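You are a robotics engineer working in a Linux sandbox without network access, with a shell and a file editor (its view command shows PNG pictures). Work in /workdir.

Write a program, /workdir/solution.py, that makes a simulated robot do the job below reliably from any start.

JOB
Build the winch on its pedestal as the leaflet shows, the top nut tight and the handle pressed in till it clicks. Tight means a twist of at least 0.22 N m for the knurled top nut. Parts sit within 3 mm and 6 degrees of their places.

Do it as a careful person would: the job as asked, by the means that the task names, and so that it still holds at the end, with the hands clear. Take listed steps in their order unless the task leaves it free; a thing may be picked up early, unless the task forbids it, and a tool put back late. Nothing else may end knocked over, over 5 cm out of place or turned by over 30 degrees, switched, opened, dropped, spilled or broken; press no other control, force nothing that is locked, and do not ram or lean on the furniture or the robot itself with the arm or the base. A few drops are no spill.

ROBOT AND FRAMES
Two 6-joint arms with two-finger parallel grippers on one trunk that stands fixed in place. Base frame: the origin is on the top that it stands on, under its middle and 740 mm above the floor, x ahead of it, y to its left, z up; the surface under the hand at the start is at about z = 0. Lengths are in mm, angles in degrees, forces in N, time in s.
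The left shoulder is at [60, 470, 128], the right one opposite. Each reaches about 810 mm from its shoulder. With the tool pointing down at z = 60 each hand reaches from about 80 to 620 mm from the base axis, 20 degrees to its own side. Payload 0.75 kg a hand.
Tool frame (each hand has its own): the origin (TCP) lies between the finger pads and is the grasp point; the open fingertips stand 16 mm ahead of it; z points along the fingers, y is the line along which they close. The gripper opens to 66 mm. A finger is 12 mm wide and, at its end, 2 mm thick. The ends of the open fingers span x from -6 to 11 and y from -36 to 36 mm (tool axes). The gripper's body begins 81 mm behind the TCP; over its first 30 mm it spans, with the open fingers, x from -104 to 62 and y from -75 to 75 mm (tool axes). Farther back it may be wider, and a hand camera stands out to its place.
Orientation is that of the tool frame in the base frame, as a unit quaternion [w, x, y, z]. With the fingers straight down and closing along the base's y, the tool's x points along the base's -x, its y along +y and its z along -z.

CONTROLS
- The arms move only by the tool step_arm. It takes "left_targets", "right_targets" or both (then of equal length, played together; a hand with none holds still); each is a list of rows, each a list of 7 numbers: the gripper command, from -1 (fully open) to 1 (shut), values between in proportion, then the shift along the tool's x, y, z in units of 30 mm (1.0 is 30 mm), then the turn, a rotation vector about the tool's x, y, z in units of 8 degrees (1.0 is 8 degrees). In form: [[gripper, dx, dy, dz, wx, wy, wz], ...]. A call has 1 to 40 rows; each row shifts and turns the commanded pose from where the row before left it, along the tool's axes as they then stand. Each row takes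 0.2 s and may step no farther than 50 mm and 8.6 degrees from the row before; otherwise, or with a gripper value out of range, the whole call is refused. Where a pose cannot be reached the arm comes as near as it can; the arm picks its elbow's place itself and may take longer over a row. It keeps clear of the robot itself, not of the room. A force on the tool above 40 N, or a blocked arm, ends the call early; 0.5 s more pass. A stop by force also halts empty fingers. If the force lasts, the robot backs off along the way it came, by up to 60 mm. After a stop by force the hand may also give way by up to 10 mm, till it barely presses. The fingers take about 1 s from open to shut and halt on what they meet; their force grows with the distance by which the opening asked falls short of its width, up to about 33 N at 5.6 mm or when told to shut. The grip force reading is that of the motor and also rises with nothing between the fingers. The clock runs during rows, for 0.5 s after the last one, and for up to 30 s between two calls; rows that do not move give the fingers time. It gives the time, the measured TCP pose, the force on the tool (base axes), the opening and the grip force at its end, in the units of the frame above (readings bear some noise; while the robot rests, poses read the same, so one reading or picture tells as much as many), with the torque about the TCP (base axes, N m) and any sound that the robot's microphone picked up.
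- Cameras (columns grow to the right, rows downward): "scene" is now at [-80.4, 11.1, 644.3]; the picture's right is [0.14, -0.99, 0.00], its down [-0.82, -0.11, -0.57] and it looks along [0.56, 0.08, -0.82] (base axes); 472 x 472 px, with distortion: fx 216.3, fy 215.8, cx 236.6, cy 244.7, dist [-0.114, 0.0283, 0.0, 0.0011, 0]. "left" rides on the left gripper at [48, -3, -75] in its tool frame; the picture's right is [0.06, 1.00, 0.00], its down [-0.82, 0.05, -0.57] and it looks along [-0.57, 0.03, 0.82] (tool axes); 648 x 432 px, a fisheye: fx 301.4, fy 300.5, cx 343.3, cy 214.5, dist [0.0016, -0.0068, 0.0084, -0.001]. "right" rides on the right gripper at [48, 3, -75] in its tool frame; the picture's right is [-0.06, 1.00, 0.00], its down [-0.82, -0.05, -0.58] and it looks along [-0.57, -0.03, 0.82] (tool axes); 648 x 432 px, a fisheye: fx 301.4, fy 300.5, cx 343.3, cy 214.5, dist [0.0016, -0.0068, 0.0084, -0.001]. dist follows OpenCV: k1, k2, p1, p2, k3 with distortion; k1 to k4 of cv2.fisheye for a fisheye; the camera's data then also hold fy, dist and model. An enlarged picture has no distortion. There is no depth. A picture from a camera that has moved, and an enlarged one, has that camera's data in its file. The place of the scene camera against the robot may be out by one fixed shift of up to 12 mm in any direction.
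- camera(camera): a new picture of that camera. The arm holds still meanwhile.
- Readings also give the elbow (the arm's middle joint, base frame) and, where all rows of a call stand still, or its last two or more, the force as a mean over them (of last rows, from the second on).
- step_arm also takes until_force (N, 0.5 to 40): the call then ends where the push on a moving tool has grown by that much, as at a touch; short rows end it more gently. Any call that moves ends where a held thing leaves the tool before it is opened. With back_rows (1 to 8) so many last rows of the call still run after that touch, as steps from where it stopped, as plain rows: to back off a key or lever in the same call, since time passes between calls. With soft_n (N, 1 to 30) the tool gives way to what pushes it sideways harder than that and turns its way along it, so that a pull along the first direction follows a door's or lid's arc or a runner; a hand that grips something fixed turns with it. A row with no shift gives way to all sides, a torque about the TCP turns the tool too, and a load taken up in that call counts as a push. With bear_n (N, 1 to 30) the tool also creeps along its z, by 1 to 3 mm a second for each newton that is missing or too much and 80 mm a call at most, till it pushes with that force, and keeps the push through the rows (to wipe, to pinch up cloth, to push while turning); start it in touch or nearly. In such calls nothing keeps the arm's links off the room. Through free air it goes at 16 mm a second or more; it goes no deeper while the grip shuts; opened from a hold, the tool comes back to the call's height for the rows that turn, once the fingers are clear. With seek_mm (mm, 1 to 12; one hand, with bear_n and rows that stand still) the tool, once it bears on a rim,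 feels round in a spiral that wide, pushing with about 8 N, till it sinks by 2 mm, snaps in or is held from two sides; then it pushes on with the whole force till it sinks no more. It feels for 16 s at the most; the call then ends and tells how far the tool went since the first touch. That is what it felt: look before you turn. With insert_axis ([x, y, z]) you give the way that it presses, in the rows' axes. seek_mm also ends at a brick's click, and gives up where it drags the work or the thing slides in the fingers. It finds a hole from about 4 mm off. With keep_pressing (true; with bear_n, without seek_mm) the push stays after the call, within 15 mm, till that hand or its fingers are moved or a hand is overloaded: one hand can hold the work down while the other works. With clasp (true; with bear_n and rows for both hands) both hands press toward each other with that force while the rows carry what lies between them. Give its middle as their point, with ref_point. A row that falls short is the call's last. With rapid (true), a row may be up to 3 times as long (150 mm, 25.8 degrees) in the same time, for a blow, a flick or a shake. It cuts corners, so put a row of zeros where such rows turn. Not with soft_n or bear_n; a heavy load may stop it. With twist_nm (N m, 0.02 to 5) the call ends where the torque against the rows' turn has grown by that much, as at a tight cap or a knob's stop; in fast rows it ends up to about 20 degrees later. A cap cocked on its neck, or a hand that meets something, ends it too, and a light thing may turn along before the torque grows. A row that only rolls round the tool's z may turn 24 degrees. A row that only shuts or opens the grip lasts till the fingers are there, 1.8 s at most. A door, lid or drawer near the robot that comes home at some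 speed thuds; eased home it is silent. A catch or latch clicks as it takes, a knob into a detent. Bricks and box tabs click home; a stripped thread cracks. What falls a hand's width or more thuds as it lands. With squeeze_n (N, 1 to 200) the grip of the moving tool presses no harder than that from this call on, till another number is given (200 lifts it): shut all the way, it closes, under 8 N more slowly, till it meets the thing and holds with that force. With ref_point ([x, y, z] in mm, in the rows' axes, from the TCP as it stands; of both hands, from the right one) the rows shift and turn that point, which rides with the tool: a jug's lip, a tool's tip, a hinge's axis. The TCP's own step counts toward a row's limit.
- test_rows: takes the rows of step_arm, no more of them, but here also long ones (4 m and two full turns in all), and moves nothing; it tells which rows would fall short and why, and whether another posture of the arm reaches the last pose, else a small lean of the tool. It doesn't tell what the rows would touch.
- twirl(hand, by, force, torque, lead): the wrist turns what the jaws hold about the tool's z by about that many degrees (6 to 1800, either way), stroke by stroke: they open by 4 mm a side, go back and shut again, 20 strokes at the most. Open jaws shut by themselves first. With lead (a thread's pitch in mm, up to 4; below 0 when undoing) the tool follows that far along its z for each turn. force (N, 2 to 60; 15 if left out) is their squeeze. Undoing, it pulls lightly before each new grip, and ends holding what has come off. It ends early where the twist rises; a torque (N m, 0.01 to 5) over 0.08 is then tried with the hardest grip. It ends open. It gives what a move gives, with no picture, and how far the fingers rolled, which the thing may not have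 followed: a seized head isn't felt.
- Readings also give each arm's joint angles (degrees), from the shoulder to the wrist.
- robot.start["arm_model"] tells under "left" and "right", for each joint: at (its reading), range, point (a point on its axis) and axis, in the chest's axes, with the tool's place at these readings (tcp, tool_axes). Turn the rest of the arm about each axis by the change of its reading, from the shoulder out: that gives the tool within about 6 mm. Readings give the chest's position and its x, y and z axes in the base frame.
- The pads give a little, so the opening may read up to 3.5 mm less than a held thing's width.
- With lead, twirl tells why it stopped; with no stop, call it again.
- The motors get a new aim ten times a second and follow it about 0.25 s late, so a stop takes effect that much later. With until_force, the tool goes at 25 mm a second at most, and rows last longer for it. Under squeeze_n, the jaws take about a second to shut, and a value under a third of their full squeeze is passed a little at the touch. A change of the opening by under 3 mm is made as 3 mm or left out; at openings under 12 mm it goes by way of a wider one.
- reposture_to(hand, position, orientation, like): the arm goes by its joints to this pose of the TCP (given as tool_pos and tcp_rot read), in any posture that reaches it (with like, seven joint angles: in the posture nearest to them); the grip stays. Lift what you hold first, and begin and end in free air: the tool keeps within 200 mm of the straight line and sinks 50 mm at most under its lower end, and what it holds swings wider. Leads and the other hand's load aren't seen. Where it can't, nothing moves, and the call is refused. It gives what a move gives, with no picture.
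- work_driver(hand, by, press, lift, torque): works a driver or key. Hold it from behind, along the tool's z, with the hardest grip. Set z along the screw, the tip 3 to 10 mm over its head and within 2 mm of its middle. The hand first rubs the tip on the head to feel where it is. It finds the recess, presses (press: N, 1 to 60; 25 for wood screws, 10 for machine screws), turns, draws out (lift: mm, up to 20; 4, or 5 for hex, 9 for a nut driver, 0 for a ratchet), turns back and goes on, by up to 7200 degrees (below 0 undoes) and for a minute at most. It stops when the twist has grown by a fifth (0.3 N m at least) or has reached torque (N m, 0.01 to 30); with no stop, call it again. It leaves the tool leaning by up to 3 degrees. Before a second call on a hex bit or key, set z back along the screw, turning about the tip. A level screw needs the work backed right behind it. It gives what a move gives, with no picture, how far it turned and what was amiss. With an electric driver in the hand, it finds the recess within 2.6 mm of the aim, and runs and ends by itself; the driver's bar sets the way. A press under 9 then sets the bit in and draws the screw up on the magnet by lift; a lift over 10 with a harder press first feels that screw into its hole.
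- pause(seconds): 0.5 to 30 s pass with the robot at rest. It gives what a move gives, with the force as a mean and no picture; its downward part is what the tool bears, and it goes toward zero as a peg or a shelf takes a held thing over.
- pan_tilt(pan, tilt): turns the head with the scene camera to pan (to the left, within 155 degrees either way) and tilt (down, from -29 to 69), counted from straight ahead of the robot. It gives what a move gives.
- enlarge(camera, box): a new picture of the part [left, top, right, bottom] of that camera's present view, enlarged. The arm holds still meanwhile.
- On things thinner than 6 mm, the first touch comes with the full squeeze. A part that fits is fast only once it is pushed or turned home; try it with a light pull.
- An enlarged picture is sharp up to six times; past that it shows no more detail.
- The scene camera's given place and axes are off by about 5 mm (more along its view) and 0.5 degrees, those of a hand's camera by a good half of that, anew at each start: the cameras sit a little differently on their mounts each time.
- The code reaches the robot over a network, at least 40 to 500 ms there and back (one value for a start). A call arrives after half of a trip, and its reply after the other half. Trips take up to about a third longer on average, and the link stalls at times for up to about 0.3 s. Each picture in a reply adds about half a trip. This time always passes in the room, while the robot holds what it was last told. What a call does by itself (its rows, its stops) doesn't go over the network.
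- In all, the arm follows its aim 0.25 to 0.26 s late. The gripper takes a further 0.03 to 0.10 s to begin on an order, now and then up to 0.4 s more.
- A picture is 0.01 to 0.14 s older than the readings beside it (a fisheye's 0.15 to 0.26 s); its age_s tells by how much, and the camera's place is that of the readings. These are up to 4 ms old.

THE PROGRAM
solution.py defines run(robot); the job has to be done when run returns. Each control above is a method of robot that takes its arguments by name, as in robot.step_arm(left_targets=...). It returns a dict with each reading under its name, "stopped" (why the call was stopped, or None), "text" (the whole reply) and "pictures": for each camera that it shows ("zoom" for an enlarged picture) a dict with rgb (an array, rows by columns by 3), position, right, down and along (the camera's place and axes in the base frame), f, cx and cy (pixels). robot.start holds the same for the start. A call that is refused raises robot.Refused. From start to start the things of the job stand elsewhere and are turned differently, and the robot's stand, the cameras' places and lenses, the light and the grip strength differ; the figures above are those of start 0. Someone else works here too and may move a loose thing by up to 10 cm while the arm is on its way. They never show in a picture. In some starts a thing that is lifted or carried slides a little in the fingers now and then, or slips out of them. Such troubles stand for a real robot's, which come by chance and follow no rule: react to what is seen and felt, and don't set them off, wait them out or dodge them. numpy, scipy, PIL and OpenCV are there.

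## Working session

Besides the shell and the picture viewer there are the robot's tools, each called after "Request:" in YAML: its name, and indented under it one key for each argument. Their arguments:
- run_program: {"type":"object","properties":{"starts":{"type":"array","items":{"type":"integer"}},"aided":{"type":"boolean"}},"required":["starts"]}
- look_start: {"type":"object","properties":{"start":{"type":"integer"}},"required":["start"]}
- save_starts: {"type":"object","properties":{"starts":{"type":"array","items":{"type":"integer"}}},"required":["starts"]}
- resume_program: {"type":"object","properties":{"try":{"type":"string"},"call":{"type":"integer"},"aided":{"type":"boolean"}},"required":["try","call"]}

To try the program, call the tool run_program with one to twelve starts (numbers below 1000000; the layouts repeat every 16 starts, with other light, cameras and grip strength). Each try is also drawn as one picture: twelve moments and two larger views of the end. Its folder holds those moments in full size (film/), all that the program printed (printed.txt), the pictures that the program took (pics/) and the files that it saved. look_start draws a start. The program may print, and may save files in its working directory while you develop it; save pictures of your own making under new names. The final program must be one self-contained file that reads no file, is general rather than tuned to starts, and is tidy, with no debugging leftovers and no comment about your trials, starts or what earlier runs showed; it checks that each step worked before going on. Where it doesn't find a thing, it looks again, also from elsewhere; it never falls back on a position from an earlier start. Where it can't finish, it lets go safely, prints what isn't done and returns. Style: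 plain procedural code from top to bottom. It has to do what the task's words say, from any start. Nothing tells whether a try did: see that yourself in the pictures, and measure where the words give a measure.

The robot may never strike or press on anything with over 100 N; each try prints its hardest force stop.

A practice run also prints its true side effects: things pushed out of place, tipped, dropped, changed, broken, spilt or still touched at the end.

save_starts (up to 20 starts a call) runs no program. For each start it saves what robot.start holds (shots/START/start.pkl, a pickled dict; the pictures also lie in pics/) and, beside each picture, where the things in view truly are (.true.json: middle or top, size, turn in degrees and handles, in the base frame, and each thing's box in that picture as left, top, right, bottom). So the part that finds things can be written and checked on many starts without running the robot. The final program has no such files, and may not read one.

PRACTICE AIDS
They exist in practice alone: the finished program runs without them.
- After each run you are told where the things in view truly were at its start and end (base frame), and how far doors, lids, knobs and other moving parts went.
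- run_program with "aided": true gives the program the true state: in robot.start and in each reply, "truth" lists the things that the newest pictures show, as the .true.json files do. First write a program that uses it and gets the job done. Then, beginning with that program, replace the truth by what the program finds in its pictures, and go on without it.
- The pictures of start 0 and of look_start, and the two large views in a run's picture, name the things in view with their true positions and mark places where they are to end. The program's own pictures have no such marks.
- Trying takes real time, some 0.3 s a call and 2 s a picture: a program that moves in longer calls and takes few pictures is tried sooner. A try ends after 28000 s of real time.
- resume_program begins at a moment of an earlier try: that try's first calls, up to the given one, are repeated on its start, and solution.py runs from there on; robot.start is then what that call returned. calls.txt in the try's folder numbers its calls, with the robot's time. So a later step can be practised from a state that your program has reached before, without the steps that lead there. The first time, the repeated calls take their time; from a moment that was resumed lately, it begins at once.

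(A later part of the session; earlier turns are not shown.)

Request:
run_program:
  starts: [2]
  aided: true

```text
start 2: the program crashed; ended at 32 s after 26 calls; force stops 0; side effects: st pin is still touched; picture: runs/013_start2/film.png
truly, at the start (base frame, mm): gear pin middle [319.0, -367.0, 15.0], turned 167.0 degrees; gear middle [540.0, -288.0, 6.0], turned -173.0 degrees; gear pin middle [545.0, 47.0, 15.0], turned -89.0 degrees; gear middle [507.0, -121.0, 6.0], turned -17.0 degrees; pawl middle [272.0, -248.0, 7.0], turned 91.0 degrees; pawl middle [344.0, -246.0, 7.0], turned 6.0 degrees; pawl middle [334.0, -152.0, 7.0], turned -161.0 degrees; pawl middle [250.0, -204.0, 7.0], turned -159.0 degrees; drum washer middle [445.0, -354.0, 15.0], turned -90.0 degrees; roller cage middle [441.0, 31.0, 12.0], turned -104.0 degrees; roller cage middle [139.0, -280.0, 12.0], turned -128.0 degrees; spacer middle [267.0, -442.0, 5.0], turned -159.0 degrees; drum middle [299.0, 147.0, 50.0], turned 152.0 degrees; deep jaw middle [610.0, 273.0, 17.0], turned 4.0 degrees; stripper ring middle [88.0, 103.0, 5.0], turned 174.0 degrees; flat jaw middle [146.0, 311.0, 8.0], turned 63.0 degrees
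truly, at the end (base frame, mm): gear pin middle [318.0, -368.0, 40.0], turned 168.0 degrees; gear middle [540.0, -288.0, 6.0], turned -173.0 degrees; gear pin middle [545.0, 47.0, 15.0], turned -89.0 degrees; gear middle [507.0, -121.0, 6.0], turned -17.0 degrees; pawl middle [272.0, -248.0, 7.0], turned 91.0 degrees; pawl middle [344.0, -246.0, 7.0], turned 6.0 degrees; pawl middle [334.0, -152.0, 7.0], turned -161.0 degrees; pawl middle [250.0, -204.0, 7.0], turned -159.0 degrees; drum washer middle [445.0, -354.0, 15.0], turned -90.0 degrees; roller cage middle [441.0, 31.0, 12.0], turned -104.0 degrees; roller cage middle [139.0, -280.0, 12.0], turned -128.0 degrees; spacer middle [267.0, -442.0, 5.0], turned -159.0 degrees; drum middle [299.0, 147.0, 50.0], turned 152.0 degrees; deep jaw middle [610.0, 273.0, 17.0], turned 4.0 degrees; stripper ring middle [88.0, 103.0, 5.0], turned 174.0 degrees; flat jaw middle [146.0, 311.0, 8.0], turned 63.0 degrees
Traceback (most recent call last):
  File "solution.py", line 1307, in run
    h,thing=fit_part(step); show_truth(robot,h,[step['kind']])
            ~~~~~~~~^^^^^^
  File "solution.py", line 1253, in fit_part
    put_in(plan['hand'], thing, step, plan)
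    ~~~~~~^^^^^^^^^^^^^^^^^^^^^^^^^^^^^^^^^
  File "solution.py", line 1205, in put_in
    travel(h, joints_for(h, hand_at(entry + 14)))
    ~~~~~~^^^^^^^^^^^^^^^^^^^^^^^^^^^^^^^^^^^^^^^
  File "solution.py", line 459, in travel
    stopped = follow(h, route(h, goal, all_obstacles()), 0.7 if arm['load'] is not None else 1.0, wait)
                        ~~~~~^^^^^^^^^^^^^^^^^^^^^^^^^^
  File "solution.py", line 450, in route
    raise Trouble('no clear way for the %s arm' % h)
<run_path>.Trouble: no clear way for the right arm
```

```bash
cd /workdir; cut -c1-210 runs/013_start2/log.txt | sed 's/np.float64//g' | head -120
```

```text
[  11    0 p3] fingers left [ 2.11  2.26 -1.89  0.07 -0.07 -0.05] 0.91
[  17    3 p6] fingers right [ 0.22  3.9  -0.71 -0.15  0.02 -0.07] 0.92
[  17    3 p6] PLAN pin [ 319. -367.    0.] {'score': (29.798692253918844), 'hand': 'right', 'lean': 40, 'turn': None, 'release': (1.0)} 167.0 -30.0
[  20    5 p7] measure pin [ 0.49  0.02  0.05 -0.    0.   -0.  ] 0.93 110
[  24    6 p8] measure pin [-0.14 -0.16  0.04 -0.    0.   -0.  ] 0.94 112
[  28    7 p8] at grip 1 [ 0.06 -0.19 -0.7   0.1   0.17 -0.03]
[  30    8 p8] gripped pin 6.2 32.9 [0.15 0.04 1.13 0.07 0.08 0.  ]
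[  32    8 p8] lifted 6.2
```

```bash
cd /workdir && wc -l src/*.py t/*.py dev/*.py && cat src/00_head.py src/10_geometry.py
```

```text
    78 src/00_head.py
    69 src/10_geometry.py
   189 src/20_arm.py
   130 src/30_paths.py
   201 src/40_vision.py
   156 src/50_calibrate.py
   137 src/60_parts.py
   127 src/70_plan.py
   168 src/80_handle.py
    28 t/aid.py
    27 t/m1.py
    23 t/m2.py
    59 dev/base.py
    31 dev/debug.py
    28 dev/err1.py
    20 dev/err2.py
     7 dev/fake.py
    53 dev/fing.py
    42 dev/kin.py
    13 dev/lag1.py
     4 dev/ld.py
  1257 dev/lib.py
    33 dev/m7.py
    40 dev/mont.py
    90 dev/mot.py
    42 dev/ped1.py
    53 dev/ped2.py
    21 dev/pnp0.py
   102 dev/trk.py
  3228 total
"""Builds the self-tailing winch on its pedestal, part by part as the leaflet shows."""
import itertools

import cv2
import numpy as np
from numpy.linalg import inv, norm
from scipy.optimize import least_squares
from scipy.spatial.distance import cdist
from scipy.spatial.transform import Rotation
from debug import *  #D

# ---------------------------------------------------------------- the robot
HANDS = ('left', 'right')
OTHER = {'left': 'right', 'right': 'left'}
SHOULDER = {'left': np.array([60., 470, 128]), 'right': np.array([60., -470, 128])}
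TURN_SIGN = {'left': -1, 'right': 1}
UPPER_ARM, FOREARM, HAND_LENGTH = (60, 0, 300), 300, 200
JOINT_RANGE = np.array([[-60, -100, 16, -150, 14, -174], [150, 68, 176, 150, 125, 174]])
PARK_POSTURE = np.array([5., -35, 108, 0, 100, 0])
MIDDLE_POSTURE = np.array([45., -10, 75, 0, 100, 0])
JOINT_SETS = np.array(list(itertools.product((0, 1), repeat=6)))[1:]
JITTER = np.array([0.08, 0.1, 0.12, 0.12, 0.15, 0.15])
# How far the six joint readings, the shoulder's place and the camera's seat may be out.
ERROR_SPREAD = np.array([3.] * 6 + [12, 12, 5] + [5] * 3 + [1.2] * 3)
FAINTEST_EDGE = 0.004
SEARCH_PATTERN = [(0, 0)] * 2 + [(r * np.cos(a), r * np.sin(a)) for r, n in ((1.3, 6), (2.6, 10))
                                 for a in np.arange(n) * 2 * np.pi / n]

# The gripping face of a finger (x, z in the hand's frame), whose end is at z = 16.
PAD = np.array([(-1.9, 16), (8.1, 16), (13, 0), (-7.6, 0)])

# ---------------------------------------------------------------- the pedestal, from the foot of its post
POST_TOP = 183.1
BOSSES = ((0, 35), (0, -35))
BASE_POCKETS = ((29.9, 22.1, 141), (-29.9, -22.1, -39))
DRUM_POCKETS = ((0, 26, 180), (0, -26, 0))

# ---------------------------------------------------------------- the parts, each from the middle of its foot
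# section: the cut (radius, height) through a round part, over its top from the inside to the outside.
# width: across the fingers.  bite: how far the fingers reach down over the top.  leans: of the hand, camera side up.
# turns: the hand's headings against the part, where they matter.
RING_LEANS = (45, 40, 25, 10, 0, -15, -30, -40)
KINDS = {
    'pin': dict(section=[(0, 30), (3, 30), (4, 29), (4, 0)], width=8, bite=10, leans=(35, 40, 30, -30, -40)),
    'gear': dict(section=[(4.25, 0), (4.25, 12), (16, 12), (16, 0)], width=32, bite=8, leans=(35, 40, 30, -30, -40)),
    'pawl': dict(section=[(0, 14), (8.5, 14), (8.5, 0)], width=17, bite=6.5, leans=(35, 40, 30, -30, -40),
                 turns=(90, -90)),
    'washer': dict(section=[(15.4, 0), (15.4, 5), (25, 5), (25, 0)], width=50, bite=7, leans=RING_LEANS),
    'cage': dict(section=[(15.4, 0), (15.4, 23), (16.4, 24), (20.6, 24), (21, 23.6), (21, 0)], width=42, bite=13,
                 leans=RING_LEANS),
    'spacer': dict(section=[(15.4, 0), (15.4, 9), (16.4, 10), (20.1, 10), (20.5, 9.6), (20.5, 0)], width=41, bite=7.5,
                   leans=RING_LEANS),
    'drum': dict(section=[(21.3, 0), (21.3, 89), (22.35, 90), (39, 90), (39, 86), (31, 83), (28, 79), (28, 48),
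                          (58, 31), (60, 26), (60, 0)], width=56, bite=30, leans=(-65, -55)),
    'deep jaw': dict(section=[(15.4, 0), (15.4, 33), (16.4, 34), (21.1, 34), (22, 33), (22, 24), (42, 20), (42, 0)],
                     width=44, bite=8, leans=RING_LEANS[1:]),
    'ring': dict(section=[(22.4, 0), (22.4, 8), (23.4, 9), (27.5, 9), (27.5, 0)], width=55, bite=6.5,
                 leans=RING_LEANS[1:]),
    'flat jaw': dict(section=[(15.4, 0), (15.4, 14), (16.4, 15), (21.1, 15), (22, 14), (22, 7), (42, 4), (42, 0)],
                     width=44, bite=6.5, leans=RING_LEANS[1:]),
    'feeder': dict(section=[(15.2, 0), (15.2, 8), (16.4, 9), (22.6, 9), (23, 8.6), (23, 0)], width=46, bite=6.5,
                   leans=RING_LEANS[1:], turns=(0, 25, -25, 50, -50, 180, 155, -155, 130, -130)),
    'nut': dict(section=[(15.3, 0), (15.3, 11), (16.4, 12), (25, 12), (25, 0)], width=50, bite=8,
                leans=(0, -8, -15, 15, -25, 25, -40)),
    'spindle': dict(section=[(0, 104), (8.6, 104), (8.6, 121), (9.7, 122), (12, 122), (12.5, 121.5), (12.5, 100), (8, 100),
                             (8, 0)], width=25, bite=18, leans=(0, -20, -40, -60, 20, 40)),
}
PAWL_TOP = [(-8, 1.55), (-6, 3.63), (-2.85, 3.63), (7.25, 1.47)]
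PAWL_SIDE = [(-8.5, 1.7), (-6.2, 4), (-2.8, 4), (8.5, 1.6)]
POCKET_RIMS = ([(-10, 2.5), (-6.7, 5.5), (-2.6, 5.5), (10, 2.9)], [(-11.2, 3), (-7.2, 6.7), (-2.5, 6.7), (11.2, 3.8)])

ARM, JOB = {}, {}


class Trouble(Exception):
    """A step did not work."""


# ---------------------------------------------------------------- geometry
# Poses are 4 x 4 matrices (or stacks of them), lengths mm, angles degrees.

def about(axis, degrees):
    """The turn about the x, y or z axis (0, 1, 2)."""
    a = np.radians(degrees)
    i, j = (axis + 1) % 3, (axis + 2) % 3
    m = np.zeros(np.shape(a) + (4, 4))
    m[..., axis, axis] = m[..., 3, 3] = 1
    m[..., i, i] = m[..., j, j] = np.cos(a)
    m[..., j, i], m[..., i, j] = np.sin(a), -np.sin(a)
    return m


def shift(x, y, z):
    m = np.tile(np.eye(4), np.broadcast(x, y, z).shape + (1, 1))
    m[..., 0, 3], m[..., 1, 3], m[..., 2, 3] = x, y, z
    return m


def pose(six):
    """The pose of a shift and a rotation vector."""
    m = np.eye(4)
    m[:3, 3] = six[:3]
    m[:3, :3] = cv2.Rodrigues(np.radians(np.asarray(six[3:], float)))[0]
    return m


def six_of(m):
    return np.r_[m[:3, 3], Rotation.from_matrix(m[:3, :3]).as_rotvec(degrees=True)]


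def carry(m, points):
    """Points taken through a pose."""
    points = np.asarray(points, float)
    moved = points @ np.swapaxes(m[..., :3, :3], -1, -2)
    return moved + (m[..., :3, 3] if points.ndim == 1 else m[..., None, :3, 3])


def nudged(m, six, point=(0, 0, 0)):
    """A pose shifted, and turned about a point of its own, along the outer axes."""
    centre = carry(m, point)
    return shift(*centre) @ pose(six) @ shift(*-centre) @ m


def gap(a, b, point=(0, 0, 0)):
    """The nudge that takes pose a to pose b."""
    return np.r_[carry(b, point) - carry(a, point), six_of(b @ inv(a))[3:]]


def wrap(degrees):
    return (degrees + 180) % 360 - 180


def heading(v):
    return np.degrees(np.arctan2(v[..., 1], v[..., 0]))


def lean_of(m):
    """How far a pose's z axis is from upright."""
    return np.degrees(np.arccos(np.clip(m[..., 2, 2], -1, 1)))


def slopes(function, x, step=0.01):
    """A function's value and its derivatives."""
    value = function(x)
    return value, np.stack([(function(x + d) - value) / step for d in step * np.eye(len(x))], -1)
```

```bash
cd /workdir && cat src/20_arm.py src/30_paths.py
```

```text
# ---------------------------------------------------------------- the arms' kinematics

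def chain(h, q):
    """The elbow, wrist and tool frames at joint angles q."""
    q = np.asarray(q, float)
    s = TURN_SIGN[h]
    elbow = shift(*SHOULDER[h]) @ about(2, s * q[..., 0]) @ about(1, q[..., 1]) @ shift(*UPPER_ARM)
    wrist = elbow @ about(1, q[..., 2]) @ shift(0, 0, FOREARM)
    tool = wrist @ about(2, s * q[..., 3]) @ about(1, q[..., 4]) @ about(2, s * q[..., 5])
    return elbow, wrist, tool @ shift(0, 0, HAND_LENGTH)


def solve_chain(h, tool):
    """The joint angles of a tool frame; not-a-number beyond the reach."""
    s = TURN_SIGN[h]
    w = tool[..., :3, 3] - HAND_LENGTH * tool[..., :3, 2] - SHOULDER[h]
    upper, offset = norm(UPPER_ARM), np.degrees(np.arctan2(UPPER_ARM[0], UPPER_ARM[2]))
    d = norm(w, axis=-1)
    with np.errstate(invalid='ignore'):
        at_shoulder = np.degrees(np.arccos((upper ** 2 + d ** 2 - FOREARM ** 2) / (2 * upper * d)))
        at_elbow = np.degrees(np.arccos((upper ** 2 + FOREARM ** 2 - d ** 2) / (2 * upper * FOREARM)))
    lift = np.degrees(np.arccos(w[..., 2] / d)) - at_shoulder - offset
    bend = 180 - at_elbow + offset
    m = about(1, -lift - bend) @ about(2, -heading(w)) @ tool
    return np.stack([s * heading(w), lift, bend, s * heading(m[..., :2, 2]), lean_of(m),
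                     s * heading(m[..., 2, :2] * [-1, 1])], -1)


def camera_pose(h, q, errors=None):
    """Where a hand's camera truly is at the joint readings q."""
    e = ARM[h]['errors'] if errors is None else errors
    return shift(*e[6:9]) @ chain(h, q + e[:6])[2] @ ARM[h]['mount'] @ pose(e[9:])


def hand_pose(h, q=None):
    """Where the fingers truly are, now or at the joint readings q."""
    return camera_pose(h, ARM[h]['q'] if q is None else q) @ inv(ARM[h]['eye'])


def joints_for(h, hand):
    """The joint readings at which the fingers truly are at this pose."""
    e = ARM[h]['errors']
    tool = shift(*-e[6:9]) @ hand @ ARM[h]['eye'] @ inv(ARM[h]['mount'] @ pose(e[9:]))
    return solve_chain(h, tool) - e[:6]


def joint_room(q):
    """The degrees left to the nearest joint limit; below zero where out of reach."""
    return np.nan_to_num(np.minimum(q - JOINT_RANGE[0], JOINT_RANGE[1] - q).min(-1), nan=-90)


def droop(h, q):
    """How far each joint's command lies from its reading at rest, and the friction's play about that."""
    elbow, _, tool = chain(h, q)
    reach = norm(carry(tool, (0, 0, -110))[:2] - SHOULDER[h][:2])
    inner = (elbow[:2, 3] - SHOULDER[h][:2]) @ about(2, TURN_SIGN[h] * q[0])[:2, 0]
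    shoulder_sag, elbow_sag = 0.0022 * reach + 0.0012 * inner, 0.0027 * abs(reach - inner)
    return (np.array([0, -shoulder_sag, -elbow_sag, 0, 0, 0]),
            np.array([0.2, 0.1 + 0.5 * shoulder_sag, 0.1 + 0.45 * elbow_sag, 0.13, 0.12, 0.25]))


# ---------------------------------------------------------------- moving

def take_readings(reply):
    for h, arm in ARM.items():
        tool = shift(*reply[h + '_tool_pos'])
        tool[:3, :3] = Rotation.from_quat(np.roll(reply[h + '_tcp_rot'], -1)).as_matrix()
        arm['q'] = solve_chain(h, tool)
        if joint_room(arm['q']) < -20:
            arm['q'] = np.delete(reply[h + '_joint angles'], 2)
        arm['tool'] = tool
        arm['width'] = reply[h + '_grip_width']
        arm['reply'] = reply  #D


def play(h, aims, **options):
    """Commands a list of joint angles, one a row. Returns why the arm stopped, or None."""
    arm = ARM[h]
    for first in range(0, len(aims), 40):
        part = [arm['aim']] + list(aims[first:first + 40])
        tools = chain(h, part)[2]
        steps = [six_of(inv(a) @ b) / [30, 30, 30, 8, 8, 8] for a, b in zip(tools, tools[1:])]
        rows = [[arm['grip']] + np.where(abs(step) < 1e-9, 0, step).tolist() for step in steps]
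        reply = JOB['robot'].step_arm(**{h + '_targets': rows}, **options)
        arm['aim'] = part[-1]
        take_readings(reply)
        note_call(h, reply)  #D
        if reply['stopped']:
            arm['aim'], arm['adrift'] = arm['q'] + arm['sag'], True
            return reply['stopped']
    return None


def spaced(h, way, pace=1.0):
    """Rows along a way of joint angles, each within what a row may step."""
    way = np.array(way)
    fine = np.vstack([way[:1]] + [np.linspace(a, b, 13)[1:] for a, b in zip(way, way[1:])])
    tools = chain(h, fine)[2]
    far = norm(np.diff(tools[:, :3, 3], axis=0), axis=1)
    turned = np.degrees(norm(np.diff(tools[:, :3, :3], axis=0), axis=(1, 2))) / np.sqrt(2)
    cost = np.max([far / 42, turned / 7.5, abs(np.diff(fine, axis=0)).max(1) / 12], 0) / pace
    total = np.r_[0, np.cumsum(cost + 1e-9)]
    marks = np.linspace(0, total[-1], int(total[-1]) + 2)[1:]
    return list(np.stack([np.interp(marks, total, column) for column in fine.T], 1))


def follow(h, way, pace=1.0, wait=1):
    """Leads the joints' readings along a way, allowing for sag and friction."""
    arm = ARM[h]
    own_sag = arm['sag'] - droop(h, arm['q'])[0]
    aims, last = [arm['aim']], arm['q']
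    for q in way:
        sag, slack = droop(h, q)
        aims.append(q + sag + own_sag + slack * np.clip((q - last) / 0.3, -1, 1))
        last = q
    rows = spaced(h, aims, pace)
    stopped = play(h, rows + rows[-1:] * wait)
    sag, slack = droop(h, arm['q'])
    lag = arm['aim'] - arm['q']
    arm['sag'] = sag + own_sag * 0.5 if stopped else np.clip(sag + own_sag, lag - slack, lag + slack)
    return stopped


def line(h, start, goal):
    """The joint readings along a straight move of the hand."""
    change = gap(start, goal)
    count = 1 + int(max(norm(change[:3]) / 12, norm(change[3:]) / 5))
    return joints_for(h, np.array([nudged(start, change * k / count) for k in range(1, count + 1)]))


def glide(h, goal, pace=0.5, wait=1):
    way = line(h, hand_pose(h), goal)
    if joint_room(way).min() < -3:
        raise Trouble('the %s arm cannot reach' % h)
    return follow(h, way, pace, wait)


def creep(h, goal, point, tolerance):
    """One small correction toward a hand pose. Friction and the motors' jitter make every joint that moves
    miss a little, so only those move that are worth it; the others are aimed at the middle of their play."""
    arm = ARM[h]
    q = arm['q']
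    slack = droop(h, q)[1]
    miss, effect = slopes(lambda x: gap(goal, hand_pose(h, x), point) / tolerance, q)
    best = None
    for moving in JOINT_SETS:
        part = effect * moving
        change = -np.linalg.solve(part.T @ part + 0.3 * np.eye(6), part.T @ miss)
        cost = norm(miss + effect @ change) ** 2 + norm(part * JITTER) ** 2
        if best is None or cost < best[0]:
            best = cost, change
    change = best[1]
    aim = q + change + arm['sag'] + slack * np.sign(change.round(4))
    stopped = play(h, spaced(h, [arm['aim'], aim], 0.25))
    lag, moved = arm['aim'] - arm['q'], arm['q'] - q
    edge = lag - slack * np.sign(moved)
    arm['sag'] = np.where(abs(moved) > 0.08, 0.5 * (arm['sag'] + edge), arm['sag'])
    arm['sag'] = np.clip(arm['sag'], lag - slack, lag + slack)
    return stopped


def settle(h, goal, point=(0, 0, 0), across=0.5, up=1.0, turn=0.8, tries=12):
    """Brings a point of the hand to its place at this pose. Tells whether it got within the tolerances."""
    tolerance = np.array([across, across, up, turn, turn, turn])
    for attempt in range(tries + 1):
        miss = gap(goal, hand_pose(h), point) / tolerance
        note_settle(h, attempt, miss * tolerance)  #D
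        if max(norm(miss[:2]), abs(miss[2:]).max()) < 1 + 0.6 * attempt / tries:
            return True
        if attempt == tries or creep(h, goal, point, tolerance):
            return False


def set_fingers(h, width, **options):
    """Opens the fingers to a width; at 0 they shut on what is between them."""
    arm = ARM[h]
    arm['grip'] = float(np.clip(1 - width / 33, -1, 1))
    play(h, [arm['aim']] * 2, **options)


def reposture(h, q):
    """Goes by the robot's own joint move, after which the commanded pose is known exactly."""
    tool = chain(h, q)[2]
    take_readings(JOB['robot'].reposture_to(
        hand=h, position=tool[:3, 3].tolist(), like=np.insert(q, 2, 0).tolist(),
        orientation=np.roll(Rotation.from_matrix(tool[:3, :3]).as_quat(), 1).tolist()))
    ARM[h].update(aim=np.array(q, float), adrift=False)


# ---------------------------------------------------------------- keeping clear
# An obstacle is an upright rounded block: x, y, turn, half length, half width, rounding, top.

def block(x, y, radius, top, turn=0, length=0, width=0):
    return [x, y, turn, length, width, radius, top]


def hand_balls(width):
    """Balls (x, y, z, radius) that stand for a gripper with its fingers this far apart."""
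    balls = []
    for z in (16, 10, 3, -5, -14, -24, -34, -45):
        k = (16 - z) / 61
        for x in np.linspace(-4 - 22 * k, 9 + 20 * k, 3 + int(4 * k)):
            balls += [(x, s * (width / 2 + t), z, 0) for s in (-1, 1) for t in (0, 2.5 + 21.5 * k)]
    balls += [(x, s * (width / 2 + t), -58, 0) for x in (-19, 0, 19) for s in (-1, 1) for t in (0, 12, 24)]
    balls += [(x, y, z, 0) for x, z in ((19, -70), (0, -70), (-19, -70), (30, -94), (-30, -94))
              for y in np.linspace(-75, 75, 13)]
    balls += [(x, y, z, 0) for x, z in ((-87, -90), (-95, -93), (-104, -113), (-68, -130), (-70, -97), (-50, -100))
              for y in (-22, -7, 7, 22)]
    balls += [(x, y, z, 0) for x, z in ((54, -70), (63, -83), (50, -93), (41, -80)) for y in (-11, 0, 11)]
    balls += [(0, y, -115, 33) for y in (-15, 15)] + [(0, 0, z, 36) for z in (-145, -175, -200, -225)]
    return np.array(balls, float)


def distances(balls, obstacles):
    """How far each ball is from the nearest obstacle."""
    o = np.array(obstacles, float).reshape(-1, 7)
    flat = balls.reshape(-1, 4)
    near = flat[:, 2] - flat[:, 3]
    for x, y, turn, length, width, radius, top in o:
        size = np.hypot(length, width) + radius + 80
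        k = np.flatnonzero((abs(flat[:, 0] - x) < size) & (abs(flat[:, 1] - y) < size) & (flat[:, 2] < top + 80))
        local = abs((flat[k, :2] - (x, y)) @ about(2, turn)[:2, :2])
        side = norm(np.maximum(local - (length, width), 0), axis=1) - radius
        above = flat[k, 2] - top
        apart = np.where((side > 0) & (above > 0), np.hypot(side, above), np.maximum(side, above))
        near[k] = np.minimum(near[k], apart - flat[k, 3])
    return near.reshape(balls.shape[:-1])


def arm_balls(h, q, width, load=None):
    """The balls of a hand, of what it holds and of its forearm, at a stack of joint readings."""
    own = hand_balls(width) if load is None else np.vstack([hand_balls(width), load])
    elbow, wrist, _ = chain(h, q + ARM[h]['errors'][:6])
    forearm = np.stack([elbow[:, :3, 3] * k + wrist[:, :3, 3] * (1 - k) for k in np.linspace(0.15, 1, 6)], 1)
    centres = np.concatenate([carry(hand_pose(h, q), own[:, :3]), forearm + ARM[h]['errors'][6:9]], 1)
    radii = np.broadcast_to(np.r_[own[:, 3], [42] * 6], centres.shape[:2])
    return np.dstack([centres, radii])


def clearance(h, q, width, obstacles, load=None, tips=0, alone=False):
    """The least distance of an arm from the obstacles, the top and the other arm, for a stack of joint readings.
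    The fingers' ends count as so much (tips) farther off."""
    q = np.atleast_2d(q)
    clear = np.full(len(q), -99.0)
    ok = joint_room(q) > -10
    if ok.any():
        balls = arm_balls(h, q[ok], width, load)
        apart = distances(balls, obstacles)
        own = hand_balls(width)
        apart[:, :len(own)] += tips * np.clip((own[:, 2] + 20) / 30, 0, 1)
        clear[ok] = apart.min(1)
    if ok.any() and not alone:
        other = OTHER[h]
        theirs = arm_balls(other, ARM[other]['q'][None], ARM[other]['width'], ARM[other]['load'])[0]
        theirs = np.vstack([theirs[theirs[:, 3] > 0], theirs[::5]])
        mine = np.concatenate([balls[:, ::4], balls[:, -12:]], 1)
        between = cdist(mine[..., :3].reshape(-1, 3), theirs[:, :3]) - theirs[:, 3] - mine[..., 3].reshape(-1, 1)
        clear[ok] = np.minimum(clear[ok], between.reshape(len(mine), -1).min(1) - 20)
    return clear


def risen(h, q, height):
    """A way straight up by this height, drawn in toward the shoulder where the arm's reach ends."""
    start = hand_pose(h, q)
    inward = SHOULDER[h][:2] - start[:2, 3]
    way, drawn = [], 0
    for up in np.linspace(0, height, 2 + int(height / 20))[1:]:
        pulls = drawn + np.arange(0, 45, 4.0)
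        x, y = np.outer(inward / norm(inward), pulls)
        options = joints_for(h, shift(x, y, up) @ start)
        good = (joint_room(options) > min(1, joint_room(q) - 1)) & (abs(options - q).max(1) < 90)
        if not good.any():
            break
        q, drawn = options[good.argmax()], pulls[good.argmax()]
        way.append(q)
    return way


def route(h, goal, obstacles):
    """A clear way to the joint readings goal: up, across and down, no higher than it needs to be."""
    arm = ARM[h]
    ends = np.array([arm['q'], goal])
    low = [hand_pose(h, q)[2, 3] for q in ends]
    at_ends = clearance(h, ends, arm['width'], obstacles, arm['load'])
    best = None
    for via in ([], [MIDDLE_POSTURE]):
        for level in (0, 70, 110, 150, 190, 230, 270, 310, 350, 400):
            up, down = (risen(h, q, level - z) if level > z + 5 else [] for q, z in zip(ends, low))
            knots = [(up or [ends[0]])[-1]] + via + [(down or [ends[1]])[-1]]
            across = [q for a, b in zip(knots, knots[1:]) for q in np.linspace(a, b, 3 + int(abs(b - a).max() / 2.5))[1:]]
            way = np.array(up + across + down[-2::-1] + [goal] * bool(down))
            hands = hand_pose(h, way)[:, :3, 3]
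            wanted = np.minimum(28, np.min([clear - 2 + 0.25 * norm(hands - hand_pose(h, q)[:3, 3], axis=1)
                                            for q, clear in zip(ends, at_ends)], 0))
            spare = (clearance(h, way, arm['width'], obstacles, arm['load']) - wanted).min()
            if spare >= 0:
                return way
            if best is None or spare > best[0]:
                best = spare, way
    if best[0] < -14:
        raise Trouble('no clear way for the %s arm' % h)
    return best[1]


def travel(h, goal, wait=2):
    """Takes an arm through free air to the joint readings goal."""
    arm = ARM[h]
    if arm['adrift']:
        reposture(h, arm['aim'])
    stopped = follow(h, route(h, goal, all_obstacles()), 0.7 if arm['load'] is not None else 1.0, wait)
    if stopped:
        raise Trouble('the %s arm was stopped on its way: %s' % (h, stopped))


def park(h):
    if abs(ARM[h]['q'] - PARK_POSTURE).max() > 5:
        travel(h, PARK_POSTURE, 0)
```

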